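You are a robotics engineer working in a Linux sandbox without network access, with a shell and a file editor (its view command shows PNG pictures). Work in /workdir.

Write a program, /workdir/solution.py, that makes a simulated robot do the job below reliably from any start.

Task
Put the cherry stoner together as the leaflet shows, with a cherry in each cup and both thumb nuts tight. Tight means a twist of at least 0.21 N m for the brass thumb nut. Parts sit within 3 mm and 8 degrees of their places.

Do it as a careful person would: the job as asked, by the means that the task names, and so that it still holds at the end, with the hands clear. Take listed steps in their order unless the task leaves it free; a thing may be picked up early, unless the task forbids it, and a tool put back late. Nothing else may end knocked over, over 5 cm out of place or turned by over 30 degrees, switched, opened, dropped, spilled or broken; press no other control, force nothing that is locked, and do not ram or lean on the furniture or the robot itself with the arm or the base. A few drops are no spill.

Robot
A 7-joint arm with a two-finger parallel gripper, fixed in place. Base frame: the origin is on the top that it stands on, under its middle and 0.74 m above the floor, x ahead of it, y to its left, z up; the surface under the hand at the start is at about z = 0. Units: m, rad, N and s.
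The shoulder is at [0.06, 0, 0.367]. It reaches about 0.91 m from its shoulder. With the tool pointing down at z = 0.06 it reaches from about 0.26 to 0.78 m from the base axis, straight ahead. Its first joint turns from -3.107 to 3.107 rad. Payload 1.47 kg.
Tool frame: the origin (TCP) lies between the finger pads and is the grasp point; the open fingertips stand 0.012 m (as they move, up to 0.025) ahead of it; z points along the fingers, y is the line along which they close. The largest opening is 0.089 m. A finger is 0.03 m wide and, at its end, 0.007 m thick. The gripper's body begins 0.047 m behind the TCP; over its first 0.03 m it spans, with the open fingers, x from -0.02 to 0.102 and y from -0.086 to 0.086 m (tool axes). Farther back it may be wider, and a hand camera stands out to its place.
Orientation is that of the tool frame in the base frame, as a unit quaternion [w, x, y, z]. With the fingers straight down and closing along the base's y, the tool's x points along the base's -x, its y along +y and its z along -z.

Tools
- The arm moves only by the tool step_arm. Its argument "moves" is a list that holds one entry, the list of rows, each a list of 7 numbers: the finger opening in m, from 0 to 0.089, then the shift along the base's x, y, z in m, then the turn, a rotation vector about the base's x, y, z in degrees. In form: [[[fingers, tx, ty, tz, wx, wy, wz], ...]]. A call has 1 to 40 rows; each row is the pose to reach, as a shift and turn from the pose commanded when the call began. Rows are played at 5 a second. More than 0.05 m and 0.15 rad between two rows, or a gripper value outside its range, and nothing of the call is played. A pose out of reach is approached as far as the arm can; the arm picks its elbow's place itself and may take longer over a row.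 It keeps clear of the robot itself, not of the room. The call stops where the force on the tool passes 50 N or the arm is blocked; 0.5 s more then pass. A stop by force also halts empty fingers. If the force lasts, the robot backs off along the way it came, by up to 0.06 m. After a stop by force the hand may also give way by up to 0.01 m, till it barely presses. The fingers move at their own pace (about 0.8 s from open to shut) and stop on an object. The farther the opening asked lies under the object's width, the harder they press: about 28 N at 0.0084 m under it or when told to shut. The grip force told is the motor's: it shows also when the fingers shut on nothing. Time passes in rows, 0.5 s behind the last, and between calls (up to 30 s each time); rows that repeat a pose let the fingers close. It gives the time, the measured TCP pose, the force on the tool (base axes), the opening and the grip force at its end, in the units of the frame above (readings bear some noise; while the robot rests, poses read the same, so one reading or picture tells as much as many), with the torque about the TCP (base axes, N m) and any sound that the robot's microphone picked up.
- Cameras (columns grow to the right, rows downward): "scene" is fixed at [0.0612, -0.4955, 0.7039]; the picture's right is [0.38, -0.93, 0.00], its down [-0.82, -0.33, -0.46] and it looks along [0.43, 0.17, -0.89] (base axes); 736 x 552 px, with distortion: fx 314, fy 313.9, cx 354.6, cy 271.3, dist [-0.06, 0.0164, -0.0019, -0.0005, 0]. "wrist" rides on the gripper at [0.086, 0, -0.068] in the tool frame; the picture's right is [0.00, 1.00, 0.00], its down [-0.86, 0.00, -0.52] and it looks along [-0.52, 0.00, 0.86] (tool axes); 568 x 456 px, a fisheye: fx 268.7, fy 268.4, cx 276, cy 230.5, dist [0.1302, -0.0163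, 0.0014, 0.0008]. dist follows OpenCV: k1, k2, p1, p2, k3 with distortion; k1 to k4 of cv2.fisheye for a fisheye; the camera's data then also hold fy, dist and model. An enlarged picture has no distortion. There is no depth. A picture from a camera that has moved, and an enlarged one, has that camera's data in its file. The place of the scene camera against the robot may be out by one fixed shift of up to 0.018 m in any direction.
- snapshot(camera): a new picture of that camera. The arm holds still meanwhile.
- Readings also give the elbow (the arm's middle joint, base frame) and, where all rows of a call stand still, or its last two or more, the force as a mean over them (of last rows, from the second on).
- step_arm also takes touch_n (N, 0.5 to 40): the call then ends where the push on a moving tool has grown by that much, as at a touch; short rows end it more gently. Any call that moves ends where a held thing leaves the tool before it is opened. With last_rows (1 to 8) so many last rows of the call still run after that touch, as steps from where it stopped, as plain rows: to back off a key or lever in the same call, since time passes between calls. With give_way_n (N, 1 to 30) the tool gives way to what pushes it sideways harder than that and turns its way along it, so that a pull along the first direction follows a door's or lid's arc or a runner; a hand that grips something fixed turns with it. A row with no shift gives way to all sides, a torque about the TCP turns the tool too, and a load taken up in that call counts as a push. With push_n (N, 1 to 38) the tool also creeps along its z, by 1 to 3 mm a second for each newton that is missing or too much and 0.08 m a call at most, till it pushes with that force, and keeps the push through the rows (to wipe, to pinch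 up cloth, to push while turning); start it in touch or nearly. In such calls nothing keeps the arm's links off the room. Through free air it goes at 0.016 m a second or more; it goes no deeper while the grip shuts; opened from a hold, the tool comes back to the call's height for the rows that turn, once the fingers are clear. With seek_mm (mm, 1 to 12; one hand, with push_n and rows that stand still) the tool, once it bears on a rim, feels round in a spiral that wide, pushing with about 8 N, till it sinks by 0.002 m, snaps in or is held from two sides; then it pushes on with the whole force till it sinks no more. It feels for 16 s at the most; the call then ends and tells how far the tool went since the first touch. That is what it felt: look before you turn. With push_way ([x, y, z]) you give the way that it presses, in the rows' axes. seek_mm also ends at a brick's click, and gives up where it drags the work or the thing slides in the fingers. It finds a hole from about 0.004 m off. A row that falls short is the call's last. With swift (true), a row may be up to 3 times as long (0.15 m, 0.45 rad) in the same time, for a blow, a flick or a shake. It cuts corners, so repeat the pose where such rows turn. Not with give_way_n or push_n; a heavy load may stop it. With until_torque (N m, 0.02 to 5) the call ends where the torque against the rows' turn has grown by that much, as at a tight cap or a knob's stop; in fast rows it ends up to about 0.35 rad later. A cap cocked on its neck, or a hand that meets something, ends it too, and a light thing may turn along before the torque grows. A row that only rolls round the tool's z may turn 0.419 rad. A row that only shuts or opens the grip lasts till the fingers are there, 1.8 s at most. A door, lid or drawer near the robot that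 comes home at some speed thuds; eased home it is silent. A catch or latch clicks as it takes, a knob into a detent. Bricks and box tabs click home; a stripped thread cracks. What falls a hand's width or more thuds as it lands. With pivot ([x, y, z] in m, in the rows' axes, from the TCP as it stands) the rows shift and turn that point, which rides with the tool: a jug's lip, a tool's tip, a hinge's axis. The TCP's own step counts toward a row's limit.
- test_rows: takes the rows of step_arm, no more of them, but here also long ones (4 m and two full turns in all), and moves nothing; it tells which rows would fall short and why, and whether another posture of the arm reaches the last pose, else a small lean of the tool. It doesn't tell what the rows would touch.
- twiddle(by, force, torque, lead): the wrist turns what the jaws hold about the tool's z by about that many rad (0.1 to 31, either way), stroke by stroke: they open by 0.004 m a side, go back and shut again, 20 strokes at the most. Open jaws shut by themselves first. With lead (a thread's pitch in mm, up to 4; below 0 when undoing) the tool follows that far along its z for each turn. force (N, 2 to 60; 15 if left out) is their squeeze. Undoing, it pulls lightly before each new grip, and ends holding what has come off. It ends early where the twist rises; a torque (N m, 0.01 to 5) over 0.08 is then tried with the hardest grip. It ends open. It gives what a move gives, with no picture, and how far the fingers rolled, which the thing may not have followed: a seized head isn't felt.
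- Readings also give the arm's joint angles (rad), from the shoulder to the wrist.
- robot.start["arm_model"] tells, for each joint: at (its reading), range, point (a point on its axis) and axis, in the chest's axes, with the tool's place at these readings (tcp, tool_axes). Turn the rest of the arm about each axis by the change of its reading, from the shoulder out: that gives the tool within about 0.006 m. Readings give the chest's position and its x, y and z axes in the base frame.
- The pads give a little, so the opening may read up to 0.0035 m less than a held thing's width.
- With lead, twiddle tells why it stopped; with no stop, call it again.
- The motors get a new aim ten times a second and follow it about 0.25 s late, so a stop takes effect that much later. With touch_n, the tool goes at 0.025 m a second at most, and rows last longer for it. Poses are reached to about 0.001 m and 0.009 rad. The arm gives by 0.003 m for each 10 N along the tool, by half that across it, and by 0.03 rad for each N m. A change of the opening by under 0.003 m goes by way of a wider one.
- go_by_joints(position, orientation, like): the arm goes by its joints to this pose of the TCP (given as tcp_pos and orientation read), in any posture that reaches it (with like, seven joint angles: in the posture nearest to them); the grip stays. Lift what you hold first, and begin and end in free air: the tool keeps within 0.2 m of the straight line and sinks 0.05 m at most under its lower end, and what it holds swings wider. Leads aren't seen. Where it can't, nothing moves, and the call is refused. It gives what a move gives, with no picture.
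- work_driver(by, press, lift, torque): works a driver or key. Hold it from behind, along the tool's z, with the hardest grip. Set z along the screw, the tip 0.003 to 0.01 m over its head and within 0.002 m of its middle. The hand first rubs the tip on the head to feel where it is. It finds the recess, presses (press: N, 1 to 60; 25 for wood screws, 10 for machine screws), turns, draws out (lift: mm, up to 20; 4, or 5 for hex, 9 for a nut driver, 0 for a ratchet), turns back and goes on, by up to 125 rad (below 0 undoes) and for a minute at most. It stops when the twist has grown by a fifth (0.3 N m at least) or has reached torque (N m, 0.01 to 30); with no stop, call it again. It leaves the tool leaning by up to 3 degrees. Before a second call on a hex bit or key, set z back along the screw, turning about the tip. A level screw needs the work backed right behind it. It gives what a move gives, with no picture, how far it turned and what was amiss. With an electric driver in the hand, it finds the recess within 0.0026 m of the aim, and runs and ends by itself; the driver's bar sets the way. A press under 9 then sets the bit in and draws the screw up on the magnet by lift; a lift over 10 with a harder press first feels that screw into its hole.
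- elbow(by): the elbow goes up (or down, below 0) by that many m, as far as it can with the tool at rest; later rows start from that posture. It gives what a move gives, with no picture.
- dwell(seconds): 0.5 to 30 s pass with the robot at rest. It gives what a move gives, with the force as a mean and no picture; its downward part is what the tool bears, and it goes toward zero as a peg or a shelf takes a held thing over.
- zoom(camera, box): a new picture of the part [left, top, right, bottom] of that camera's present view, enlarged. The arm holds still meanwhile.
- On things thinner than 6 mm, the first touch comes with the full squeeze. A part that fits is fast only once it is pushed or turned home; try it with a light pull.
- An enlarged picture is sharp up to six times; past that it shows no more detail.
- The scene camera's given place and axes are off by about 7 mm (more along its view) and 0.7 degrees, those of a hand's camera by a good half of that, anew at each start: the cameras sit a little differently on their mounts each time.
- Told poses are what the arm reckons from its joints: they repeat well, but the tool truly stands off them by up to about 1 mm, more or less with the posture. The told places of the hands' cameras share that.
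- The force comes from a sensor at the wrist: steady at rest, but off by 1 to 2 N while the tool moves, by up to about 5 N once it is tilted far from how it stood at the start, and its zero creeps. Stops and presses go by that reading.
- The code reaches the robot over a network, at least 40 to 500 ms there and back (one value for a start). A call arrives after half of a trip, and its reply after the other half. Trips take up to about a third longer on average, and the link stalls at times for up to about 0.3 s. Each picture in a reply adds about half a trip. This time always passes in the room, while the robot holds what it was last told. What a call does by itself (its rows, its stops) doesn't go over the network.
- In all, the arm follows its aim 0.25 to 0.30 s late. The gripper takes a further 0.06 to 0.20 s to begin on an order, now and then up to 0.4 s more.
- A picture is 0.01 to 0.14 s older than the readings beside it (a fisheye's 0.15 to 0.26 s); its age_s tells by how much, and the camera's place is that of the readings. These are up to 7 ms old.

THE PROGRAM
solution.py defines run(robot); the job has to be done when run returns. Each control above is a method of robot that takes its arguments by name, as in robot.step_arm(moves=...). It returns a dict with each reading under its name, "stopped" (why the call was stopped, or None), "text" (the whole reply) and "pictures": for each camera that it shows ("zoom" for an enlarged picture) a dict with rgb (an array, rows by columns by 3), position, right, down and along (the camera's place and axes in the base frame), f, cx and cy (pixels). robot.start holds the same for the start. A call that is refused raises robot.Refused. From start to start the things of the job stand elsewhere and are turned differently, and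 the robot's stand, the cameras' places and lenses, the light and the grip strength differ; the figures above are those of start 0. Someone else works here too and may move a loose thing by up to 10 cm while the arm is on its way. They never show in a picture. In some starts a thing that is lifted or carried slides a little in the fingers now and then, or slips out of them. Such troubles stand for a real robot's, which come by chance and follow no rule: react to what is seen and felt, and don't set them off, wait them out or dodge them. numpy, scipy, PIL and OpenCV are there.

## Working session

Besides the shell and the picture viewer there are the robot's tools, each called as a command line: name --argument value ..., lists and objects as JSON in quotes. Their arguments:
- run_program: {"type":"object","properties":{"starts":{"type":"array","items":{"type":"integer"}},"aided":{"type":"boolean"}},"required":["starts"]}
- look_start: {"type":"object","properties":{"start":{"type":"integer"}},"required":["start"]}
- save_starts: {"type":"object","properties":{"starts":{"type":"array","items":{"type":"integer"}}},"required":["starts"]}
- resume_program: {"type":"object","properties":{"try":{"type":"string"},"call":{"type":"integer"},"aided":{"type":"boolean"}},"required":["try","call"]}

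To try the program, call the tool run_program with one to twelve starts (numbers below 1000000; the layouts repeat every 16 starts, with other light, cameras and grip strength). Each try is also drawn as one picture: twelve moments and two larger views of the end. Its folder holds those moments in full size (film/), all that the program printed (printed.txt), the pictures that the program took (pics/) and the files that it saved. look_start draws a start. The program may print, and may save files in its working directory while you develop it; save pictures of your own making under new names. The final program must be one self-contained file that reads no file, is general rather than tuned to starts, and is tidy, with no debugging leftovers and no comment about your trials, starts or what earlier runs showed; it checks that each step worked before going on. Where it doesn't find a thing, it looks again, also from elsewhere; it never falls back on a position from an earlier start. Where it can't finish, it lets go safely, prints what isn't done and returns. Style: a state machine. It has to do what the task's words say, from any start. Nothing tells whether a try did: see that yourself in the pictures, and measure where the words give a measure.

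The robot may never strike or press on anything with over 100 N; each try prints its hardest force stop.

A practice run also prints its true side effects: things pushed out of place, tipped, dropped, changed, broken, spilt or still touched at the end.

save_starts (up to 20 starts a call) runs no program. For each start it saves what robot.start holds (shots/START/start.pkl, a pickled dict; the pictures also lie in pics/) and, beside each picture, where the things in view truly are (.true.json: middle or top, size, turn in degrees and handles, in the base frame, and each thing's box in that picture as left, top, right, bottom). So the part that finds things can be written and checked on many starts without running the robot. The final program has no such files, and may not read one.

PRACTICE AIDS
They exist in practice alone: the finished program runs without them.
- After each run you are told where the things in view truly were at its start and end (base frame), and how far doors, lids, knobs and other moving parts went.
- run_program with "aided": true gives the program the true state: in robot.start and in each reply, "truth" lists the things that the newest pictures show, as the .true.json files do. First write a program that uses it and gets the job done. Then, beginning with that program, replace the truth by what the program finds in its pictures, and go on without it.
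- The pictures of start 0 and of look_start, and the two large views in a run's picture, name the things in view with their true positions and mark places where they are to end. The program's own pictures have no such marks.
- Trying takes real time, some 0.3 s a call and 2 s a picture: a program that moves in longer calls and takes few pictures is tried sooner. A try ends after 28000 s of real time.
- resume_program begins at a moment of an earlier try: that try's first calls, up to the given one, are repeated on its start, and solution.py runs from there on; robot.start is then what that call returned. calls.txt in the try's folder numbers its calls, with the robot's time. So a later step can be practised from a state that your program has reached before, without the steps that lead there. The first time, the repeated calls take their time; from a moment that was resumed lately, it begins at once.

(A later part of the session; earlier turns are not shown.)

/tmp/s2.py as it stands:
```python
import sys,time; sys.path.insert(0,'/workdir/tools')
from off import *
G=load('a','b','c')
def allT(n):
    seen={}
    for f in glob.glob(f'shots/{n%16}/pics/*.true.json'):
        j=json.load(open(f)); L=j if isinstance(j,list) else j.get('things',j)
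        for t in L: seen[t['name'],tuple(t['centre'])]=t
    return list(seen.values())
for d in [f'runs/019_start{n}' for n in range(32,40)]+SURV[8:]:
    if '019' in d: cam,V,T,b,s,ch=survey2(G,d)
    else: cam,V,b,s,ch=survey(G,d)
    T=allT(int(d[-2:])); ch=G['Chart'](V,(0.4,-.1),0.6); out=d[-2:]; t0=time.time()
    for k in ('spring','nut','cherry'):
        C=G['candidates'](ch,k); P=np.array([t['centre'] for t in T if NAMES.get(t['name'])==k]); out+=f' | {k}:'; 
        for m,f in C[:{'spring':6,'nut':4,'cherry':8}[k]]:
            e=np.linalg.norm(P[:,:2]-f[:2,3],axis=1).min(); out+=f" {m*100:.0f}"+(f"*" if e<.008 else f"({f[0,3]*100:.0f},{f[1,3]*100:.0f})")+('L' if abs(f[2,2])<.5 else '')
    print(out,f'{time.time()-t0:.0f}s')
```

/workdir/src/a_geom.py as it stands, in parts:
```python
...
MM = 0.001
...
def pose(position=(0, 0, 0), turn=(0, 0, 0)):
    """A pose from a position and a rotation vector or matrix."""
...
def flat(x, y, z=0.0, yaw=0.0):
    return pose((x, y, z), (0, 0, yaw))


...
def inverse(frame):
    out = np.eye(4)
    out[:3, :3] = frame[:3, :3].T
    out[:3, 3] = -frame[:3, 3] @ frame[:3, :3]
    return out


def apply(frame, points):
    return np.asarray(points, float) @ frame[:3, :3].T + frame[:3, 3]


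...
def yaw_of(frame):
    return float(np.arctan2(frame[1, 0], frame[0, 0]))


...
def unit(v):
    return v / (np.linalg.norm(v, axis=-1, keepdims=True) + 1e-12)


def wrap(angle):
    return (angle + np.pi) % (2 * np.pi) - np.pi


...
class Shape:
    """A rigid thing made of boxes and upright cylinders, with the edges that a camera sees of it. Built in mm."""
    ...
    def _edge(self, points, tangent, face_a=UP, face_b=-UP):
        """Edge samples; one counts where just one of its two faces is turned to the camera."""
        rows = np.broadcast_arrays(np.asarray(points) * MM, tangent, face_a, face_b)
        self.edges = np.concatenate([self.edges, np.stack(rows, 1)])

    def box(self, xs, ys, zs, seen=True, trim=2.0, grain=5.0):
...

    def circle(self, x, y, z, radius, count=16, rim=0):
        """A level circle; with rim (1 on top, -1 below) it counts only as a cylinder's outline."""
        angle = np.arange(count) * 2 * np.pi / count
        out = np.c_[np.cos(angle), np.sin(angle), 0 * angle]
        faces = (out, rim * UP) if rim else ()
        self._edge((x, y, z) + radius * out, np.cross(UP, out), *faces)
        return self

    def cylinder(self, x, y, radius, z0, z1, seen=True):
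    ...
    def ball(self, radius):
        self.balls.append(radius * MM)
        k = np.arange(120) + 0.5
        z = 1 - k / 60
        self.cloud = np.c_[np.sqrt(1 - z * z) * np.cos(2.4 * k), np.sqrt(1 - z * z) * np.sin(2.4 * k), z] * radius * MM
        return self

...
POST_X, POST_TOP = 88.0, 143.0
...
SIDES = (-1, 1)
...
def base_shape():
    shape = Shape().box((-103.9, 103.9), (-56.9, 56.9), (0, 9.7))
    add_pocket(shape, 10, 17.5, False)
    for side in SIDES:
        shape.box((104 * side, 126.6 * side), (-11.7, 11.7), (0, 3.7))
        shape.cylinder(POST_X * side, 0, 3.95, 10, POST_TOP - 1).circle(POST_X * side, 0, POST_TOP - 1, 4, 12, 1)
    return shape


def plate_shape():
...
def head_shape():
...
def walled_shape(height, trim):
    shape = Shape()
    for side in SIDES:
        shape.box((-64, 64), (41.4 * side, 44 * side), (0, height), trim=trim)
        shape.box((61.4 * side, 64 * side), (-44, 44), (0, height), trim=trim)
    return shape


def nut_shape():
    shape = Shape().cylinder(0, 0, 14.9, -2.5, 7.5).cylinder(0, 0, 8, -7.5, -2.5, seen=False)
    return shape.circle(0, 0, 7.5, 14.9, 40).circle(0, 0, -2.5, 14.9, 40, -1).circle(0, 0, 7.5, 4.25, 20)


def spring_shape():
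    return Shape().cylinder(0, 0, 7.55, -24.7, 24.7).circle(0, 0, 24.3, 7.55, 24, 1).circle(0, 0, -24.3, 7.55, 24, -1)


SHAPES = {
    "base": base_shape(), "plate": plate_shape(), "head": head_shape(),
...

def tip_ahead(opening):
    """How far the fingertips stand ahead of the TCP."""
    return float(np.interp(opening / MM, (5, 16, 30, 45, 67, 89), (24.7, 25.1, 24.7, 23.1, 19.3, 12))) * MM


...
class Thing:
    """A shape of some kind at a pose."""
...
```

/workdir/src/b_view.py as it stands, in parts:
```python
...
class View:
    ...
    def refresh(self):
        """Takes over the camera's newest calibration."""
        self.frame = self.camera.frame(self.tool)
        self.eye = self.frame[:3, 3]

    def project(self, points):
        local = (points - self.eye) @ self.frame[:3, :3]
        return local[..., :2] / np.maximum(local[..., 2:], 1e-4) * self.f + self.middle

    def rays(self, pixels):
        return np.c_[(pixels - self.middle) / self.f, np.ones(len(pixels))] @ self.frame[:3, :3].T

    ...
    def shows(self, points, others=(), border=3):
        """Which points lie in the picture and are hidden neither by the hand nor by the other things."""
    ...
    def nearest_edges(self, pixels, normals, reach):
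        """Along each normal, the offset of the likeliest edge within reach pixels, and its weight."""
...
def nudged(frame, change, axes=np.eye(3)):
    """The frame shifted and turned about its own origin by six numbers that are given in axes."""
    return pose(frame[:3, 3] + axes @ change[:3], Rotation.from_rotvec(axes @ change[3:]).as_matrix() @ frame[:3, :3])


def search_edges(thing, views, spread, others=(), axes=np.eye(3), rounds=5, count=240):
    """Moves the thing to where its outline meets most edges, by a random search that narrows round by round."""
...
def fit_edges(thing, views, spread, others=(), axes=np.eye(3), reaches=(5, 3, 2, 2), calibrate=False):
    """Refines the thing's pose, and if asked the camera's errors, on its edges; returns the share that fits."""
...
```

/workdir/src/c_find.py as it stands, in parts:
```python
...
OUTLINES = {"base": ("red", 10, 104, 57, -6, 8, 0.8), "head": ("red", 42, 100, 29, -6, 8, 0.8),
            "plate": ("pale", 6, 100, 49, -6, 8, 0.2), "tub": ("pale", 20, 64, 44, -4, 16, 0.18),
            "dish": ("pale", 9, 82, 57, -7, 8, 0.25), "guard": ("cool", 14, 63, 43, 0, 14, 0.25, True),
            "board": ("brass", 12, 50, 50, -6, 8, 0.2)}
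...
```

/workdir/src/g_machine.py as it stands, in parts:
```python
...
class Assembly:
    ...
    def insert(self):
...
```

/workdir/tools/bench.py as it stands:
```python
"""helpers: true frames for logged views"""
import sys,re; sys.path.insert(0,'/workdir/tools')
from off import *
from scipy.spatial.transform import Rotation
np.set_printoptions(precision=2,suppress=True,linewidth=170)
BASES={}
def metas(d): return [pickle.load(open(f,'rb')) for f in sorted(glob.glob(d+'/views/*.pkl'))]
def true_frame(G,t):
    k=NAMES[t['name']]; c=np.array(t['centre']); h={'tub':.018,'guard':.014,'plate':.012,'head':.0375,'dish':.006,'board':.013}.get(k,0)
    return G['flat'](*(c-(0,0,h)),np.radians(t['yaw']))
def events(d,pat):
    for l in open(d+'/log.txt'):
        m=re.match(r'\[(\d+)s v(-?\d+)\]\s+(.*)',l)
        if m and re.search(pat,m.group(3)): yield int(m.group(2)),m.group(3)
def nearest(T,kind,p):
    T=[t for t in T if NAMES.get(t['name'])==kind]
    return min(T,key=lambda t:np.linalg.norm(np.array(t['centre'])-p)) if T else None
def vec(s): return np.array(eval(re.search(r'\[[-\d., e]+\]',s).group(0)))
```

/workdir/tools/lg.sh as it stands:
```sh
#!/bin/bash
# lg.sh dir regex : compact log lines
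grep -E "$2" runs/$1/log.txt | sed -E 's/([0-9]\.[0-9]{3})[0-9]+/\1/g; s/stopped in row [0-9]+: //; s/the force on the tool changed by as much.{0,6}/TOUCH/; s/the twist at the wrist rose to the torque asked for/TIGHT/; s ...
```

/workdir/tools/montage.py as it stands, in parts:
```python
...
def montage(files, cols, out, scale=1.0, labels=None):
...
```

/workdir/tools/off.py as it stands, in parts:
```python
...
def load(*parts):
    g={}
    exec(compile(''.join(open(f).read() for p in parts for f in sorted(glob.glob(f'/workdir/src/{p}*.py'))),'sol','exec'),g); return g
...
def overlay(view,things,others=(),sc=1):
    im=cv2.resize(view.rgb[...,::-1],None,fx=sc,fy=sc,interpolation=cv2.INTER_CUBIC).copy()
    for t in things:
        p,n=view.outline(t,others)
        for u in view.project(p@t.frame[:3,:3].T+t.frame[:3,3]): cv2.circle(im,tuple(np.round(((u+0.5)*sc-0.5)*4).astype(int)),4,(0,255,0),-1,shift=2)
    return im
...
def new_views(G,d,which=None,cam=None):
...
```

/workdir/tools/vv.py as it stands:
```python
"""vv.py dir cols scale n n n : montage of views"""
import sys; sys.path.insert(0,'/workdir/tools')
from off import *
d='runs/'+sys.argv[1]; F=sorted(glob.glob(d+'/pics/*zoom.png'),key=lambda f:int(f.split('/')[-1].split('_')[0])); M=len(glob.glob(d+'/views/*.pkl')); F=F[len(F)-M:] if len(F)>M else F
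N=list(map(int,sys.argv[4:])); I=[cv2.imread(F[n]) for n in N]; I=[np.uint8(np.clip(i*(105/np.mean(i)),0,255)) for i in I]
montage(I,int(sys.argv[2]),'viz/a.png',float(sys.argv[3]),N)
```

```bash
cd /workdir && python - <<'EOF'
import re
s=open('src/a_geom.py').read()
s=s.replace("shape.cylinder(POST_X * side, 0, 3.95, 10, POST_TOP - 1).circle(POST_X * side, 0, POST_TOP - 1, 4, 12, 1)",
"shape.cylinder(POST_X * side, 0, 3.95, 10, POST_TOP - 4).circle(POST_X * side, 0, POST_TOP, 3, 32)\n        shape.cylinder(POST_X * side, 0, 3, POST_TOP - 4, POST_TOP, seen=False)")
s=s.replace("Shape().box((-103.9, 103.9), (-56.9, 56.9), (0, 9.7))","Shape().box((-104, 104), (-57, 57), (0, 10))")
open('src/a_geom.py','w').write(s)
EOF
cat > /tmp/d1.py <<'EOF'
import sys; sys.path.insert(0,'/workdir/tools')
from bench import *
G=load('a','b','c'); globals().update({k:v for k,v in G.items() if not k.startswith('__')})
d='runs/020_start5'; cam,V,T=new_views(G,d,[46,47,78,80,81,86])
t=[t for t in T if 'dish' in t['name']][0]; print(t)
dish=Thing('dish',true_frame(G,t))
montage([overlay(v,[dish]) for v in V],3,'viz/a.png',0.8,list(range(6)))
EOF
python /tmp/d1.py
```

```text
{'name': 'shallow cherry dish', 'centre': [0.179, -0.227, 0.006], 'size': [0.165, 0.115, 0.012], 'yaw': 149.0, 'tilt': 0, 'foot_top_z': [0.0, 0.012]}
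```

View /workdir/viz/a.png

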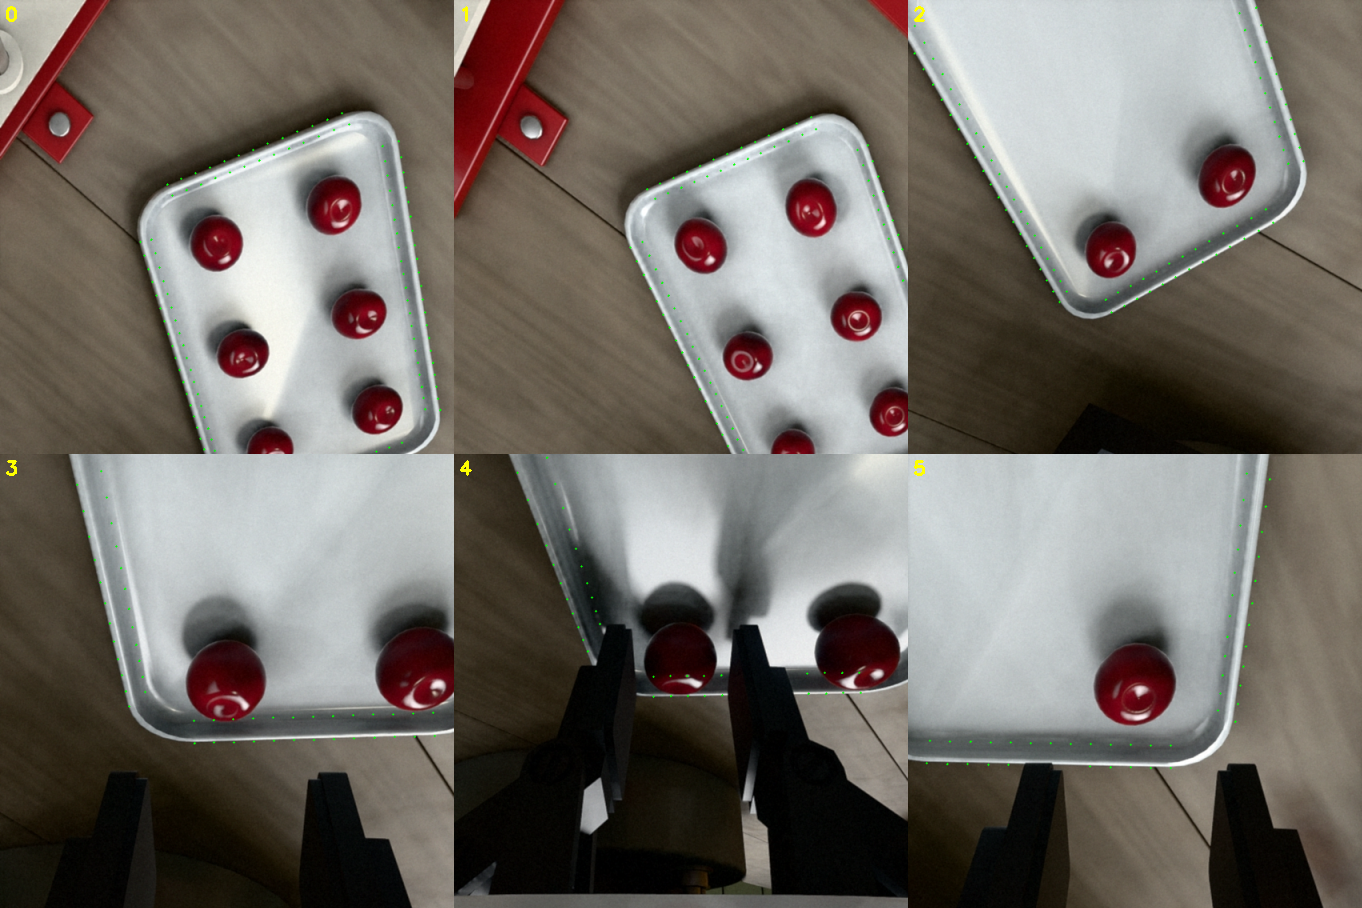

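```bash
cd /workdir
python - <<'EOF'
s=open('src/a_geom.py').read()
old=s[s.index('SHAPES = {'):s.index('def tip_ahead')]
new='''def dish_shape():
    shape = Shape().box((-80, 80), (-55, 55), (0, 4), seen=False)
    for side in SIDES:
        shape.box((-78, 78), (52.5 * side, 57.5 * side), (4, 12), seen=False).lip((-66, 57.3 * side, 11), (66, 57.3 * side, 11))
        shape.box((77.5 * side, 82.5 * side), (-53, 53), (4, 12), seen=False).lip((82.3 * side, -41, 11), (82.3 * side, 41, 11))
    return shape


SHAPES = {
    "base": base_shape(), "plate": plate_shape(), "head": head_shape(), "dish": dish_shape(),
    "tub": walled_shape(36, 8).box((-63, 63), (-43, 43), (0, 2), seen=False), "guard": walled_shape(28, 4),
    "nut": nut_shape(), "spring": spring_shape(), "cherry": Shape().ball(11.4),
    "board": Shape().box((-50, 50), (-50, 50), (0, 12)),
    "stand": Shape().box((-60, 141), (-136, 210), (64, 100), seen=False, grain=8),
}


'''
s=s.replace(old,new)
s=s.replace('''    def circle(self, x, y, z''','''    def lip(self, start, end):
        """A straight edge that shows from all sides."""
        self._edge(np.linspace(start, end, 20), unit(np.subtract(end, start)))
        return self

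    def circle(self, x, y, z''')
s=s.replace("(-66, 57.3 * side, 11), (66, 57.3 * side, 11)","(-66, 57.4 * side, 11.9), (66, 57.4 * side, 11.9)").replace("(82.3 * side, -41, 11), (82.3 * side, 41, 11)","(82.4 * side, -41, 11.9), (82.4 * side, 41, 11.9)")
open('src/a_geom.py','w').write(s)
EOF
cat > /tmp/d2.py <<'EOF'
import sys; sys.path.insert(0,'/workdir/tools')
from bench import *
G=load('a','b','c'); globals().update({k:v for k,v in G.items() if not k.startswith('__')})
D=[]
for s,b in ((12,(.44,-.175)),(2,(.44,-.175)),(0,(.44,-.225)),(5,(.44,-.225))):
    d=f'runs/020_start{s}'; cam,V,T=new_views(G,d,range(2,27)); cam.error=np.zeros(6); [v.refresh() for v in V]
    fit_edges(Thing('base',flat(*b,0,0)),V[:7],(0.01,0.01,0.0002,0,0,0.05),reaches=(16,12,8,6,4,3,2,2),calibrate=True); [v.refresh() for v in V]
    t=[t for t in T if 'dish' in t['name']][0]; f=true_frame(G,t)
    W=sorted([v for v in V[7:] if v.shows(f[None,:3,3])[0]],key=lambda v:unit(f[:3,3]-v.eye)[2])[:6]; D.append((f,W))
for a,b,z in ((82.4,57.4,11.9),(82,57,11.9),(81.5,56.5,11.9),(82,57,10.5),(82.4,57.4,10)):
    sh=Shape().box((-80,80),(-55,55),(0,4),seen=False)
    for side in SIDES: sh.lip((-66,b*side,z),(66,b*side,z)).lip((a*side,-41,z),(a*side,41,z))
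    SHAPES['dish']=sh; o=''
    for f,W in D:
        t=Thing('dish',nudged(f,np.array([.003,-.002,0,0,0,.03]))); sp=(.003,.003,0,0,0,.03); search_edges(t,W,sp,rounds=6); q=fit_edges(t,W,sp)
        o+=f' {q:.2f} {(t.position-f[:3,3])[:2]*1e3} {np.degrees(wrap(yaw_of(t.frame)-yaw_of(f))):.1f} |'
    print(a,b,z,o)
EOF
python /tmp/d2.py
```

```text
82.4 57.4 11.9  0.65 [ 1.42 -0.67] 0.5 | 0.82 [-0.8  -0.07] 0.7 | 0.81 [ 0.42 -1.74] -0.0 | 0.82 [-0.05 -0.61] 0.3 |
82 57 11.9  0.92 [ 2.26 -2.1 ] 0.4 | 0.84 [-0.21 -1.04] 0.8 | 0.76 [ 0.51 -2.53] 0.1 | 0.71 [ 0.22 -1.5 ] 0.3 |
81.5 56.5 11.9  0.99 [ 2.66 -2.25] 0.4 | 0.99 [ 0.9  -1.68] 0.6 | 1.00 [ 2.87 -1.84] -0.1 | 0.98 [ 0.31 -2.41] 0.1 |
82 57 10.5  0.99 [ 2.28 -1.97] 0.4 | 0.97 [ 0.72 -1.44] 0.7 | 0.90 [-0.36 -3.14] 0.0 | 0.91 [ 0.15 -1.84] 0.3 |
82.4 57.4 10  0.77 [ 1.8  -1.24] 0.4 | 0.63 [-0.18 -0.46] 0.7 | 0.67 [ 0.26 -1.95] 0.0 | 0.69 [ 0.12 -0.81] 0.2 |
```

```bash
cd /workdir && python - <<'EOF'
s=open('/tmp/d2.py').read()
s=s.replace("for a,b,z in ((82.4,57.4,11.9),(82,57,11.9),(81.5,56.5,11.9),(82,57,10.5),(82.4,57.4,10)):","for a,b,z,w in ((82.7,57.7,11.9,0),(83,58,11.9,0),(82.5,57.5,11.9,2),(82.7,57.7,11.9,2.5),(82.7,57.7,11.9,3)):")
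s=s.replace("    SHAPES['dish']=sh;","    for side in SIDES if w else (): sh.lip((-66,(b-w)*side,z),(66,(b-w)*side,z)).lip(((a-w)*side,-41,z),((a-w)*side,41,z))\n    SHAPES['dish']=sh;").replace("print(a,b,z,o)","print(a,b,w,o)")
open('/tmp/d2.py','w').write(s)
EOF
python /tmp/d2.py
```

```text
82.7 57.7 0  0.89 [0.93 0.14] 0.4 | 0.95 [-0.83  0.39] 0.7 | 0.92 [ 0.3  -1.34] -0.0 | 1.00 [-0.27 -0.05] 0.2 |
83 58 0  0.99 [0.67 0.25] 0.5 | 1.00 [-0.83  0.56] 0.6 | 0.95 [ 0.29 -1.17] -0.0 | 1.00 [-0.38  0.14] 0.1 |
82.5 57.5 2  0.69 [ 2.01 -1.82] 0.4 | 0.66 [ 0.49 -0.59] 0.6 | 0.73 [ 0.95 -1.92] 0.1 | 0.69 [ 1.98 -0.39] 0.0 |
82.7 57.7 2.5  0.60 [ 1.46 -0.86] 0.4 | 0.84 [-0.75  0.14] 0.7 | 0.79 [ 0.52 -1.68] -0.0 | 0.82 [ 0.12 -0.16] 0.1 |
82.7 57.7 3  0.86 [ 0.35 -3.77] 0.5 | 0.89 [-1.44 -3.05] 0.7 | 0.91 [ 2.18 -4.37] -0.0 | 0.92 [ 2.76 -1.84] 0.1 |
```

```bash
cd /workdir && sed -i 's/(-66, 57.4 \* side, 11.9), (66, 57.4 \* side, 11.9)/(-66, 58 * side, 12), (66, 58 * side, 12)/; s/(82.4 \* side, -41, 11.9), (82.4 \* side, 41, 11.9)/(83 * side, -41, 12), (83 * side, 41, 12)/; s/(52.5 \* side, 57.5 \* side)/(52.5 * side, 57.8 * side)/; s/(77.5 \* side, 82.5 \* side)/(77.5 * side, 82.8 * side)/' src/a_geom.py && cat > /tmp/h1.py <<'EOF'
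import sys; sys.path.insert(0,'/workdir/tools')
from bench import *
G=load('a','b','c'); globals().update({k:v for k,v in G.items() if not k.startswith('__')})
def cases():
  for s,b in ((12,(.44,-.175)),(2,(.44,-.175)),(0,(.44,-.225)),(5,(.44,-.225))):
    d=f'runs/020_start{s}'; cam,V,T=new_views(G,d,range(2,9)); cam.error=np.zeros(6); [v.refresh() for v in V]
    fit_edges(Thing('base',flat(*b,0,0)),V[:7],(0.01,0.01,0.0002,0,0,0.05),reaches=(16,12,8,6,4,3,2,2),calibrate=True); err=cam.error.copy()
    picks=[]; on=False
    for n,l in events(d,r'^> grasp|^hold|^lowered|SETBACK'):
        if l.startswith('>'): picks.append([l.split()[2],n]); on=True
        elif l.startswith('hold'):
            if on and len(picks[-1])<6: picks[-1].append(n)
        else: on=False
    for k,*N in picks:
        if len(N)<3: continue
        _,W,_=new_views(G,d,N,cam); cam.error=err; [w.refresh() for w in W]
        t=nearest(W[0].meta['truth'],k,W[0].tool[:3,3])
        if t['centre'][2]>.04 or (t['tilt']>10): continue
        th=Thing(k,true_frame(G,t)); fit_edges(th,W[:1],(.0015,.0015,0,0,0,.02*(k in OUTLINES)),reaches=(7,5,3,2.5))
        hold=inverse(W[0].tool)@th.frame
        if k in ('nut','spring','cherry','plate','head'): hold[1,3]=0
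        else: hold[1,3]=np.sign(hold[1,3])*(.0427 if abs(hold[0,0])>.5 else .0627)
        yield s,k,N,hold,W[1:]
def tight(k,v,hold):
    t=Thing(k,v.tool@hold); sp=np.array([.6,.4,.6,6,6,6])*MM*np.r_[1,1,1,[k!='cherry']*2,k in OUTLINES]
    return fit_edges(t,[v],sp,axes=v.tool[:3,:3],reaches=(3,2.5,2.5)),inverse(v.tool)@t.frame
def wide(k,v,hold):
    t=Thing(k,v.tool@hold); sp=np.array([3,.3,4,4,70,4])*MM*np.r_[1,1,1,[k!='cherry']*2,k in OUTLINES]
    search_edges(t,[v],sp,axes=v.tool[:3,:3],rounds=7)
    return fit_edges(t,[v],sp,axes=v.tool[:3,:3],reaches=(4,3,2.5,2.5)),inverse(v.tool)@t.frame
def dif(k,a,b): return np.linalg.norm(apply(a,SHAPES[k].cloud)-apply(b,SHAPES[k].cloud),axis=1).max()*1e3
if __name__=='__main__':
  R=np.random.default_rng(1); out={}
  for s,k,N,hold,W in cases():
    o=f'{s}/{N[0]}'
    for v in W[:2]:
        a,h=tight(k,v,hold); b,g=wide(k,v,hold)
        sl=pose((R.normal()*.002,0,R.normal()*.003),(0,R.normal()*.05*(k!='cherry'),0)); bad=pose((0,0,.02))@sl@pose((0,0,-.02))@hold
        c,_=tight(k,v,bad); e,g2=wide(k,v,bad)
        o+=f' | {a:.2f} {b-a:+.2f} {dif(k,hold,g):.1f}; slip{dif(k,hold,bad):4.1f} {e-c:+.2f} {dif(k,hold,g2):.1f}'
    out.setdefault(k,[]).append(o)
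  for k,v in out.items(): print(k); print('\n'.join(v[:9]))
EOF
time python /tmp/h1.py
```

```text
tub
12/30 | 0.77 +0.09 2.5; slip 3.6 +0.29 2.7 | 0.69 +0.03 2.5; slip 5.1 +0.24 2.4
2/36 | 0.84 +0.09 2.5; slip 2.5 +0.08 1.8 | 0.89 -0.08 1.2; slip 5.5 +0.20 1.1
0/36 | 0.86 +0.05 1.3; slip 4.8 +0.10 1.3 | 0.76 +0.01 1.7; slip 5.6 +0.13 1.7
5/30 | 0.91 -0.01 1.1; slip 4.6 +0.27 1.3 | 0.80 -0.09 3.0; slip 3.0 +0.14 3.3
plate
12/39 | 0.87 +0.01 1.2; slip 2.8 +0.18 1.1 | 0.81 -0.01 1.4; slip 1.7 +0.20 1.4
2/52 | 0.96 +0.00 2.3; slip11.0 +0.60 2.1 | 0.95 -0.00 2.1; slip10.1 +0.75 2.1
0/45 | 0.96 -0.00 1.6; slip 2.7 +0.16 1.6 | 0.94 +0.00 1.5; slip 3.8 +0.48 1.6
5/40 | 0.90 -0.01 1.7; slip 3.0 +0.14 1.7 | 0.92 -0.01 1.8; slip 7.9 +0.49 1.7
cherry
12/49 | 0.28 +0.62 5.3; slip 1.6 +0.43 5.4 | 0.41 +0.55 4.2; slip 1.2 +0.61 4.3
12/57 | 0.60 +0.20 5.2; slip 1.7 +0.40 5.9 | 0.45 +0.40 4.7; slip 3.9 +0.28 5.7
12/66 | 0.18 +0.73 4.8; slip 7.8 +0.41 4.7 | 0.31 +0.60 1.9; slip 1.1 +0.60 1.9
12/74 | 0.67 +0.15 1.0; slip 5.4 +0.36 1.2 | 0.75 +0.02 2.4; slip 4.5 +0.53 3.5
12/82 | 0.87 +0.13 5.8; slip 5.0 +0.44 5.7 | 0.72 -0.11 3.3; slip 3.7 +0.28 5.8
12/91 | 0.66 +0.12 1.8; slip 2.8 +0.54 1.9 | 0.64 +0.09 1.4; slip 0.2 +0.08 1.5
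2/60 | 0.45 +0.50 3.2; slip 3.1 +0.30 3.1 | 0.27 +0.73 1.4; slip 1.5 +0.00 1.3
2/68 | 0.07 +0.84 2.1; slip 1.2 +0.75 2.3 | 0.37 +0.45 1.7; slip 1.9 -0.05 1.7
2/76 | 0.48 +0.42 6.5; slip 3.4 +0.29 6.0 | 0.36 +0.44 2.6; slip 2.9 +0.52 2.6
guard
12/99 | 0.82 +0.03 1.4; slip 4.1 +0.32 4.7 | 0.88 -0.11 10.4; slip 3.7 +0.25 8.8
12/114 | 0.70 -0.05 12.7; slip 5.8 +0.29 10.3 | 0.71 -0.05 5.7; slip 5.1 +0.13 5.3
2/110 | 0.96 +0.02 2.8; slip 2.9 +0.19 3.9 | 0.74 +0.19 3.4; slip 6.6 +0.54 2.9
0/107 | 0.95 +0.01 1.3; slip 5.1 +0.28 1.7 | 0.85 +0.09 1.8; slip 1.3 +0.01 1.6
5/104 | 0.97 -0.00 2.0; slip 2.8 +0.12 2.3 | 0.65 +0.23 10.4; slip 2.6 +0.14 11.0
5/112 | 0.76 +0.06 6.1; slip 3.4 +0.37 6.5 | 0.66 -0.01 6.1; slip 6.1 +0.15 6.4
5/154 | 0.76 +0.12 9.2; slip 4.3 +0.48 8.2 | 0.72 -0.02 5.8; slip 4.4 +0.16 6.0
head
12/133 | 0.64 +0.21 2.3; slip 5.9 +0.16 2.3 | 0.70 +0.25 2.2; slip 3.6 +0.32 4.1
12/184 | 0.97 -0.01 1.3; slip 5.4 +0.57 1.4 | 0.87 -0.06 1.5; slip10.9 +0.47 1.4
2/30 | 0.56 +0.42 2.5; slip 5.6 +0.70 2.4 | 0.53 +0.43 1.8; slip 4.8 +0.30 2.0
2/149 | 0.98 -0.02 1.0; slip 5.4 +0.56 1.0 | 0.94 +0.00 0.8; slip10.6 +0.68 0.7
5/181 | 0.51 +0.40 1.9; slip 3.2 +0.58 2.1 | 0.50 +0.30 4.3; slip 3.4 +0.28 2.1
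spring
12/141 | 0.83 -0.27 14.9; slip 3.7 -0.04 5.2 | 0.98 -0.19 8.1; slip 3.9 +0.17 4.2
12/174 | 0.66 +0.06 4.6; slip 3.0 -0.06 2.8 | 0.72 +0.14 4.9; slip 3.6 +0.20 14.8
2/130 | 0.84 +0.08 2.7; slip 1.4 +0.08 22.7 | 0.84 +0.07 3.1; slip 0.5 +0.31 17.6
2/139 | 0.68 +0.22 2.3; slip 5.1 +0.17 2.2 | 0.78 +0.08 2.2; slip 4.2 +0.41 2.3
5/163 | 0.83 -0.09 7.3; slip 5.4 +0.20 11.3 | 0.96 -0.01 6.4; slip 3.4 +0.12 12.2
5/172 | 0.82 +0.18 2.4; slip 4.0 +0.16 1.5 | 0.73 +0.14 5.4; slip 2.3 -0.08 15.5
nut
12/206 | 0.70 +0.02 6.2; slip 3.6 +0.25 5.0 | 0.69 +0.25 7.5; slip 1.4 +0.36 8.0
12/212 | 0.69 +0.23 4.5; slip 2.0 +0.53 4.3 | 0.54 +0.10 3.6; slip 5.1 +0.37 3.5
12/227 | 0.92 +0.04 2.0; slip 1.3 +0.06 1.8 | 0.88 +0.00 2.2; slip 2.7 +0.41 2.2
12/233 | 0.59 +0.29 5.5; slip 2.8 +0.59 5.5 | 0.43 +0.16 4.7; slip 3.8 +0.10 4.7
2/157 | 0.15 +0.79 2.0; slip 2.4 +0.37 2.1 | 0.20 +0.72 2.2; slip 2.4 +0.41 2.2
2/165 | 0.86 +0.05 2.1; slip 8.4 +0.58 2.4 | 0.58 +0.20 3.5; slip 4.8 +0.30 3.3
0/30 | 0.91 +0.07 1.4; slip 4.2 +0.38 1.4 | 0.94 +0.04 1.3; slip 5.4 +0.37 1.2
5/189 | 0.51 +0.32 2.7; slip 6.8 +0.42 2.8 | 0.32 +0.66 2.5; slip 3.8 +0.25 2.6
5/197 | 0.97 +0.00 2.0; slip 3.2 +0.44 2.0 | 0.55 +0.30 2.3; slip 1.7 +0.53 2.3
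real	0m15.290s
user	0m15.150s
sys	0m0.130s
```

```bash
cd /workdir && cat > /tmp/h2.py <<'EOF'
exec(open('/tmp/h1.py').read().split("if __name__")[0])
class Tracing:
    def __init__(self, thing, view, reach):
        points, tangents = thing.shape.outline(apply(inverse(thing.frame), view.eye))
        shown=view.shows(apply(thing.frame,points)); points,tangents=points[shown],tangents[shown]
        P=apply(thing.frame,points); px=view.project(P)
        along=unit(view.project(apply(thing.frame,points+1e-4*tangents))-px); n=along[:,::-1]*(-1,1)
        dist=np.linalg.norm(P-view.eye,axis=1)
        off,w=view.nearest_edges(px,n,max(3,reach*view.f/np.median(dist)))
        Q=view.eye+unit(view.rays(px+off[:,None]*n))*dist[:,None]
        self.points,self.tangents,self.bounds=apply(inverse(thing.frame),Q)[w>0.6],tangents[w>0.6],thing.shape.bounds
    def outline(self,eye): return self.points,self.tangents
def traced(k,v,hold,tr):
    t=Thing(k,v.tool@hold); t.shape=tr; return t
def tight(k,v,hold,tr):
    t=traced(k,v,hold,tr); sp=np.array([.3,.3,.3,4,4,2])*MM*np.r_[1,1,1,[k!='cherry']*2,k in OUTLINES]
    return fit_edges(t,[v],sp,axes=v.tool[:3,:3],reaches=(3,2,2)),inverse(v.tool)@t.frame
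def wide(k,v,hold,tr):
    t=traced(k,v,hold,tr); sp=np.array([3,.3,4,4,60,2])*MM*np.r_[1,1,1,[k!='cherry']*2,k in OUTLINES]
    search_edges(t,[v],sp,axes=v.tool[:3,:3],rounds=7,count=500)
    return fit_edges(t,[v],sp,axes=v.tool[:3,:3],reaches=(4,3,2,2)),inverse(v.tool)@t.frame
if __name__=='__main__':
  R=np.random.default_rng(1); out={}
  for s,k,N,hold,W in cases():
    tr=Tracing(Thing(k,W[0].tool@hold),W[0],.0012); o=f'{s}/{N[0]} n{len(tr.points)}'
    for v in W[1:3]:
        a,h=tight(k,v,hold,tr); b,g=wide(k,v,hold,tr)
        sl=pose((R.normal()*.002,0,R.normal()*.003),(0,R.normal()*.05*(k!='cherry'),0)); bad=pose((0,0,.02))@sl@pose((0,0,-.02))@hold
        c,_=tight(k,v,bad,tr); e,g2=wide(k,v,bad,tr)
        o+=f' | {a:.2f} {b-a:+.2f} {dif(k,hold,g):.1f}; slip{dif(k,hold,bad):4.1f} {e-c:+.2f} {dif(k,hold,g2):.1f}'
    out.setdefault(k,[]).append(o)
  for k,v in out.items(): print(k); print('\n'.join(v[:9]))
EOF
time python /tmp/h2.py
```

```text
tub
12/30 n64 | 0.92 -0.02 0.6; slip 3.6 +0.14 0.5
2/36 n69 | 0.93 +0.00 0.5; slip 3.6 +0.42 0.6
0/36 n64 | 0.92 +0.02 1.5; slip 3.1 +0.55 1.6
5/30 n67 | 0.87 -0.05 3.5; slip 8.7 +0.23 3.6 | 0.86 -0.04 3.4; slip 3.5 +0.05 3.6
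plate
12/39 n136 | 0.84 +0.02 0.2; slip 4.6 +0.74 0.2
2/52 n127 | 0.92 +0.02 0.1; slip 5.0 +0.63 0.3
0/45 n140 | 0.97 -0.01 0.3; slip 1.6 +0.11 0.2
5/40 n131 | 0.96 +0.00 0.7; slip 2.7 +0.59 0.1
cherry
12/49 n12 | 0.60 +0.07 2.1; slip 2.0 +0.33 10.2
12/57 n20 | 0.75 -0.05 1.4; slip 0.6 +0.10 1.3 | 0.70 +0.10 0.5; slip 1.6 +0.62 0.6
12/66 n12 | 0.30 +0.26 6.2; slip 1.2 +0.23 10.3
12/74 n20 | 0.90 -0.05 1.0; slip 1.7 +0.68 0.9
12/82 n21 | 0.86 -0.13 6.0; slip 3.9 +0.35 6.1 | 0.76 -0.10 5.4; slip 7.8 +0.09 5.4
12/91 n22 | 0.62 +0.14 0.8; slip 1.1 +0.19 1.2
2/60 n21 | 0.57 -0.02 2.3; slip 1.4 +0.07 2.4
2/68 n18 | 0.88 +0.00 0.3; slip 4.9 +0.53 0.3
2/76 n15 | 0.80 -0.27 1.7; slip 2.7 +0.34 1.7
guard
12/99 n48 | 0.79 -0.18 8.7; slip 7.1 +0.34 9.1 | 0.69 +0.01 8.8; slip 5.7 +0.18 8.7
12/114 n54 | 0.74 -0.12 7.3; slip 5.4 +0.51 6.7 | 0.69 +0.09 1.3; slip 6.7 +0.48 0.5
2/110 n97 | 0.88 +0.02 1.3; slip 5.2 +0.36 0.7 | 0.89 -0.01 1.4; slip 6.7 +0.32 1.2
0/107 n93 | 0.87 -0.01 1.4; slip 4.9 +0.32 3.2 | 0.85 +0.02 0.8; slip 7.4 +0.36 1.7
5/104 n96 | 0.40 +0.44 9.5; slip 7.9 +0.34 8.2 | 0.57 +0.43 8.5; slip 6.5 +0.46 7.8
5/112 n74 | 0.76 -0.07 6.1; slip 8.4 +0.44 7.3 | 0.75 -0.05 6.5; slip 5.3 +0.30 7.2
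5/154 n68 | 0.92 -0.11 7.2; slip 7.6 +0.37 6.5
head
12/133 n53 | 0.91 +0.04 0.4; slip 3.3 +0.40 0.5
12/184 n62 | 0.93 +0.00 0.2; slip 7.9 +0.59 1.1
2/30 n37 | 0.78 -0.04 1.6; slip 5.2 +0.30 1.1
2/149 n51 | 0.92 +0.00 0.2; slip 6.5 +0.66 0.7
5/181 n46 | 0.87 -0.00 0.7; slip 5.9 +0.62 0.6
spring
12/141 n18 | 0.67 +0.17 4.7; slip 0.8 +0.20 6.8
12/174 n20 | 0.83 -0.15 3.6; slip 3.6 +0.30 1.0 | 0.79 -0.17 3.3; slip 2.9 -0.24 10.7
2/130 n26 | 0.79 +0.08 8.0; slip 4.1 +0.25 12.9
2/139 n19 | 0.76 +0.12 6.9; slip 1.9 +0.28 8.1 | 0.72 +0.06 15.1; slip 1.1 -0.02 12.7
5/163 n18 | 0.93 -0.07 5.2; slip 5.7 +0.35 14.3
5/172 n24 | 0.71 +0.04 17.8; slip 3.3 +0.07 14.6
nut
12/206 n71 | 0.61 -0.01 6.8; slip 3.8 +0.16 6.4
12/212 n65 | 0.61 +0.22 2.1; slip 1.7 +0.68 2.0
12/227 n68 | 0.91 +0.02 0.3; slip 2.6 +0.60 0.3
12/233 n66 | 0.86 -0.09 0.9; slip 3.9 +0.63 0.8
2/157 n44 | 0.68 +0.17 1.8; slip 7.4 +0.56 1.8
2/165 n65 | 0.73 +0.08 1.1; slip 8.6 +0.56 1.0
0/30 n70 | 0.96 -0.01 0.6; slip 3.5 +0.24 0.6
5/189 n45 | 0.44 +0.09 3.7; slip 2.4 -0.04 2.8
5/197 n64 | 0.70 +0.14 1.2; slip 1.9 +0.23 1.3
real	0m12.010s
user	0m11.867s
sys	0m0.127s
```

```bash
cd /workdir && python tools/vv.py 020_start5 3 0.8 102 105 106 156 158 159
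```

```text
(no output)
```

View /workdir/viz/a.png

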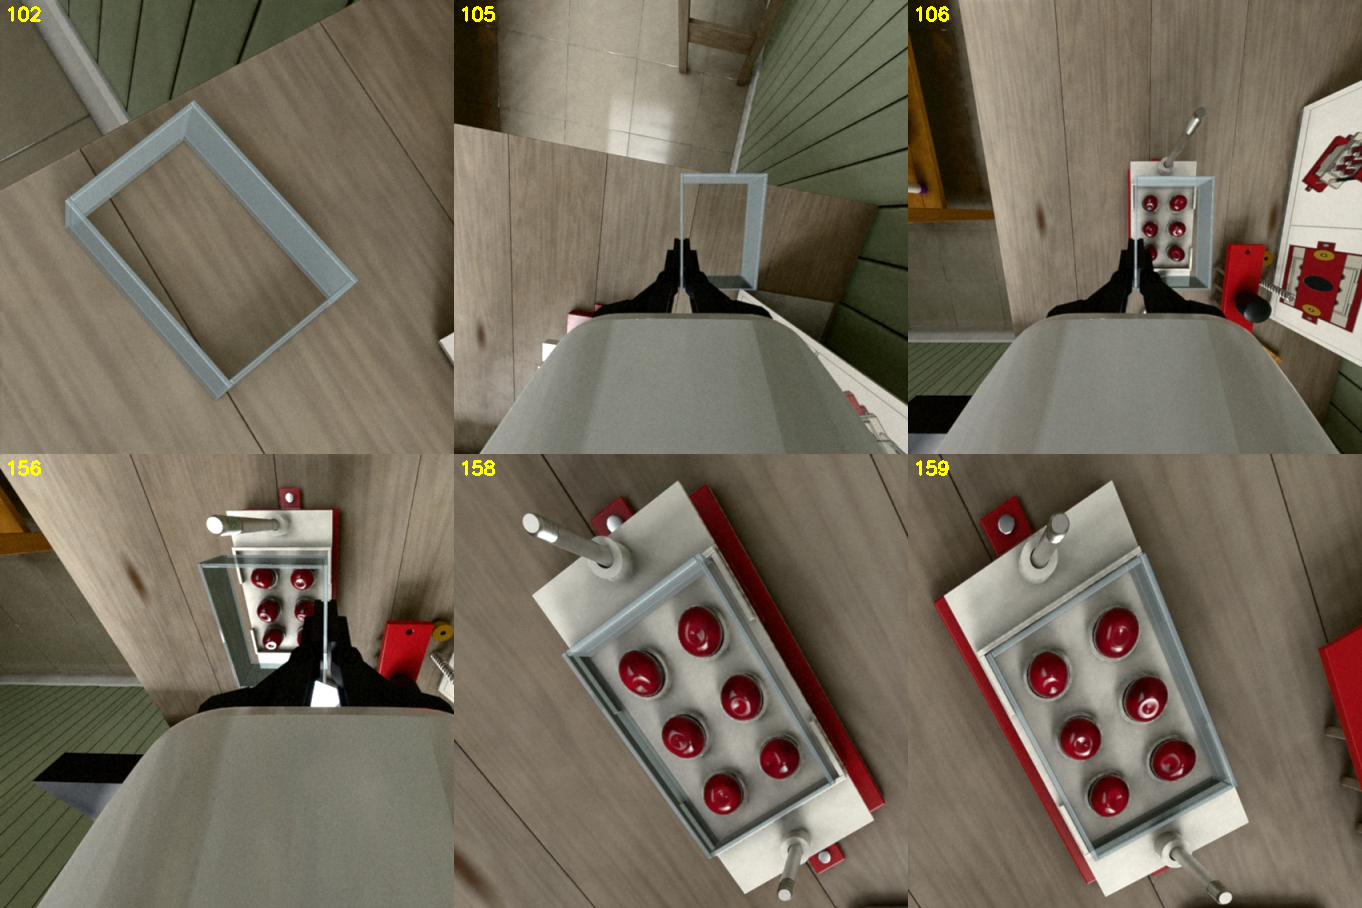

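```bash
cd /workdir && tools/lg.sh 020_start12 'lowered|seek|twiddle|sits|SETBACK|shut' 165 | awk -F'[[s]' '$2>1270' | cut -c1-165; echo; tools/lg.sh 020_start12 'lowered|seek' 140 | sed -n 4,9p; tools/lg.sh 020_start2 'twiddle' 100 | head -12
```

```text
[1276s v187] lowered [-1.079,0.009,19.869] [0.3,-0.1,-1.5] [0.09,0.08,-0.04] TOUCH6
[1276s v187] seek [-0.379,0.309,11.969] it sank and bears again,or is held from two sides
[1276s v187] lowered [0.220,-0.190,11.969] [0.5,-0.4,-1.3] [0.08,0.02,0.0] TOUCH6
[1298s v189] sits head [0.449,1.020,2.870] 0.438 0.906
[1298s v189] SETBACK check head the head does not sit right [0.428,-0.086,0.353]
[1319s v193] shut 58.1 28.0
[1334s v195] lowered [0.530,0.065,20.077] [0.7,-0.5,-1.8] [0.09,0.1,0.0] TOUCH1
[1342s v196] lowered [-0.231,0.481,19.486] [0.7,-0.3,-2.0] [0.04,0.1,-0.01] TOUCH1
[1342s v196] seek [-1.631,1.881,2.086] 
[1342s v196] lowered [-1.631,2.081,2.186] [2.0,-0.9,-1.7] [0.07,0.02,-0.08] TOUCH1
[1380s v198] sits head [-0.444,0.696,1.637] 0.284 0.415
[1402s v202] shut 18.5 0.1
[1402s v202] SETBACK grasp nut the fingers did not close on the nut [0.213,-0.099,0.027]
[1436s v206] shut 30.0 27.9
[1450s v208] lowered [0.197,-0.355,-1.578] [-0.3,-0.8,1.9] [0.13,0.11,0.0] 30.0
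[1481s v212] shut 29.5 27.3
[1498s v214] lowered [0.725,-0.158,4.082] [0.2,0.0,1.2] [0.04,0.07,0.0] TOUCH5
[1507s v215] lowered [-0.123,0.267,3.897] [0.4,0.0,0.0] [0.02,0.06,0.0] TOUCH5
[1507s v215] seek [-0.923,1.467,-3.402] it sank and bears again,or is held from two sides
[1507s v215] lowered [-0.923,1.467,-3.402] [1.5,-0.6,-2.2] [0.04,0.02,-0.02] 29.5
[1507s v215] twiddle 17.279 None [-1.023,1.867,-5.902] [-0.344,-0.08,-0.204,2.693,-0.003,0.545,1.541]
[1507s v215] twiddle 1.745 TIGHT [-1.223,1.667,-6.202] [-0.23,-0.086,-0.321,2.7,-0.031,0.532,-0.543]
[1507s v215] twiddle 0.017 TIGHT [-0.923,1.667,-6.302] [-0.236,-0.087,-0.314,2.702,-0.038,0.527,-0.468]
[1638s v217] sits nut [-0.264,-0.013,1.777] 2.179 0.0
[1644s v219] SETBACK locate nut the nut is not where it was seen [0.212,-0.188,0.283]
[1681s v227] shut 30.0 27.9
[1696s v229] lowered [0.002,0.065,-1.690] [0.3,0.1,0.0] [-0.01,0.07,-0.03] 30.0
[1727s v233] shut 30.5 28.1
[1744s v235] lowered [0.167,-0.362,3.733] [0.1,0.1,0.3] [0.02,0.01,0.01] TOUCH0
[1749s v236] lowered [-0.313,0.893,2.846] [-0.1,0.4,0.2] [0.02,0.02,0.0] TOUCH0
[1749s v236] twiddle 19.024 None [-0.613,1.293,0.346] [0.377,0.499,-0.798,2.046,0.522,0.848,2.96]
[1749s v236] twiddle 3.892 TIGHT [-1.013,1.593,-0.653] [-0.166,0.361,-0.209,2.077,0.152,0.75,-0.063]
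[1749s v236] twiddle 0.367 TIGHT [-0.913,2.293,-0.853] [-0.101,0.367,-0.274,2.077,0.176,0.754,0.326]
[1884s v238] sits nut [-0.398,0.966,1.963] 5.682 0.0
[1891s v240] sits head [-0.927,-0.309,1.215] 0.386 0.121
[1891s v240] sits nut [-0.181,0.350,1.285] 2.114 0.0
[1891s v240] sits nut [-0.152,0.024,1.645] 2.526 0.0

[172s v33] lowered [-1.284,2.594,-1.920] [0.1,0.0,-0.2] [0.01,0.04,-0.02] 2.9
[233s v41] lowered [0.153,-0.807,92.927] [0.6,0.2,-1.4] [-0.02,0.06,-0.01] TOUCH3
[242s v42] lowered [0.552,0.510,5.729] [0.4,0.3,-1.1] [0.0,0.03,0.0] TOUCH
[242s v42] seek [1.652,2.210,2.429] it sank and bears again,or is held from two sides
[242s v42] lowered [1.652,2.210,2.529] [-0.3,0.9,1.2] [0.0,0.12,-0.2] TOUCH8
[271s v43] lowered [0.649,0.281,55.001] [1.3,0.5,-1.2] [-0.01,0.03,0.02] TOUCH
[1016s v159] twiddle 18.326 None [-0.862,-0.465,-4.855] [-0.456,-0.059,-0.079,2.665,-0.038,0.583,2.6
[1016s v159] twiddle 15.708 None [-0.262,-0.465,-8.655] [-0.38,-0.047,-0.154,2.667,-0.049,0.565,2.70
[1016s v159] twiddle 5.585 it turns too hard,or the strokes slip,at about 0.23 N m [-1.162,-0.365,-8
[1016s v159] twiddle 0.192 TIGHT [-1.062,-0.565,-8.955] [-0.281,-0.051,-0.258,2.669,-0.044,0.564,0.0
[1016s v159] twiddle 0.384 TIGHT [-1.062,-0.465,-9.055] [-0.3,-0.054,-0.241,2.679,-0.042,0.552,0.475
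[1273s v168] twiddle 18.71 None [-0.131,-0.302,-6.156] [0.316,0.442,-0.693,2.126,0.445,0.693,2.738]
[1273s v168] twiddle 6.685 TIGHT [-0.931,0.298,-7.756] [-0.115,0.354,-0.25,2.14,0.152,0.644,0.429]
[1273s v168] twiddle 0.279 TIGHT [-0.531,-0.102,-7.856] [-0.054,0.367,-0.311,2.129,0.182,0.658,0.759
```

```bash
cd /workdir && for s in 0 2 5 12; do grep -E ' cand ' runs/020_start$s/log.txt | awk '{printf "%s %.2f/%.2f%s ", substr($4,1,2), $5, $6, ($NF=="True"?"":"x")}' | cut -c1-420; echo; done; python - <<'EOF'
import pickle
for n in (104,105,106,156,50,164,190,182,41):
    m=pickle.load(open(f'/workdir/runs/020_start5/views/{n:03d}.pkl','rb')); print(n,{k:(round(v,1) if isinstance(v,float) else v) for k,v in m['p'].items() if k in('f','cx','cy','box')},end='; ')
EOF
cat /tmp/s4.py | head -30
```

```text
di 1.00/0.74 bo 1.00/0.49 bo 0.96/0.98 pl 0.99/0.78 he 0.98/0.80 gu 0.99/0.91 ch 0.94/0.64 ch 0.94/0.65 ch 0.93/0.70 ch 0.91/0.60 ch 0.84/0.65 ch 0.83/0.70 tu 0.97/0.70x tu 0.73/0.80 nu 1.00/0.65 nu 0.75/0.80 sp 0.75/0.73 sp 0.74/0.70x sp 0.74/0.74 

di 1.00/0.71 bo 1.00/0.50 bo 0.99/0.53 bo 0.97/0.94 pl 0.99/0.81 he 0.73/0.93 gu 0.98/0.89 ch 0.96/0.64 ch 0.94/0.67 ch 0.93/0.61 ch 0.90/0.66 ch 0.82/0.67 ch 0.79/0.67 tu 1.00/0.87 nu 1.00/0.86 nu 0.98/0.80 sp 0.99/0.76 sp 0.96/0.82 pl 0.99/0.83 nu 0.95/0.82 nu 0.94/0.85 nu 0.95/0.81 nu 0.96/0.85 nu 0.54/0.25x nu 0.49/0.93 nu 0.54/0.26x nu 0.50/0.00 nu 0.49/0.93 nu 0.94/0.85 nu 0.66/0.32x nu 0.50/0.94 

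di 1.00/0.80 bo 1.00/0.53 bo 0.92/0.39 bo 0.92/0.90 pl 0.99/0.79 he 0.99/0.86 gu 0.99/0.94 ch 0.95/0.59 ch 0.94/0.60 ch 0.92/0.63 ch 0.89/0.62 ch 0.83/0.60 ch 0.82/0.67 tu 1.00/0.88 nu 1.00/0.81 nu 1.00/0.82 sp 0.86/0.87 sp 0.83/0.86 gu 0.80/0.84 

di 1.00/0.67 bo 1.00/0.62 bo 0.99/0.50 pl 1.00/0.65 he 0.98/0.83 gu 0.94/0.86 ch 0.95/0.55 ch 0.90/0.54 ch 0.87/0.53 ch 0.86/0.48 ch 0.84/0.60 ch 0.78/0.52 ch 0.59/0.49x ch 0.59/0.50x tu 0.80/0.77 nu 0.84/0.75 nu 0.78/0.82 sp 0.94/0.71 sp 0.87/0.69 sp 0.74/0.79 sp 0.85/0.68 sp 0.83/0.65 nu 0.65/0.57 nu 0.53/0.70x nu 0.51/0.27x nu 0.51/0.60 nu 0.48/0.25x nu 0.48/0.67x 

104 {'f': 132.4, 'cx': 283.8, 'cy': 283.8}; 105 {'f': 132.4, 'cx': 283.8, 'cy': 283.8}; 106 {'f': 132.4, 'cx': 283.8, 'cy': 283.8}; 156 {'f': 189.2, 'cx': 405.6, 'cy': 162.0}; 50 {'f': 457.2, 'cx': 279.0, 'cy': 143.8}; 164 {'f': 406.7, 'cx': 283.8, 'cy': 177.6}; 190 {'f': 421.5, 'cx': 284.9, 'cy': 154.3}; 182 {'f': 260.0, 'cx': 277.9, 'cy': 352.4}; 41 {'f': 262.9, 'cx': 283.8, 'cy': 240.9}; exec(open('/tmp/s2.py').read().split('for d in')[0].replace("load('a','b','c')","load('a','b','c','d','e','y')"))
ims=[]
for n in eval(sys.argv[1]):
    cam,V,T,b,s,ch=survey2(G,f'runs/019_start{n}'); t0=time.time()
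    G['DEBUG'].last_truth=T; L=[]; G['DEBUG'].log=lambda *a: L.append(' '.join(str(np.round(x,3).tolist() if isinstance(x,(float,np.ndarray)) else x) for x in a))
    S=G['Scene'](None); S.base=b; S.fixed.append(b); S.map_surface(zip(V[::2],V[1::2]))
    S.identify(G['Chart'](V,(0.4,-.1),0.6),['dish','board',*G['PARTS']]); S.tidy_clutter()
    print(n,f'{time.time()-t0:.0f}s',{k:S.missing(k) for k in ['dish','board',*G['PARTS']] if S.missing(k)},len(S.clutter))
    print('\n'.join(l for l in L if len(sys.argv)>2 or l.startswith('found') and (lambda e: not e or max(map(abs,eval(e[0][3:].split(']')[0]+']')))>9)([l[l.index('ERR'):]] if 'ERR' in l else [])))
    im=np.zeros((480,480,3),np.uint8); px=lambda p:(int((p[0]+.2)*400),int((.5-p[1])*400))
    for p in S.surface[np.abs(S.surface[:,2])<.012]: cv2.circle(im,px(p),1,(60,60,60),-1)
    for t in S.fixed+S.loose:
        for p in t.cloud[::3]: cv2.circle(im,px(p),0,(0,200,0),-1)
    for p in S.clutter[np.argsort(S.clutter[:,2])]: cv2.circle(im,px(p),1,(255-int(p[2]*700),80,int(min(255,p[2]*1200))),-1)
    ims.append(im)
montage(ims,4,'viz/a.png')
```

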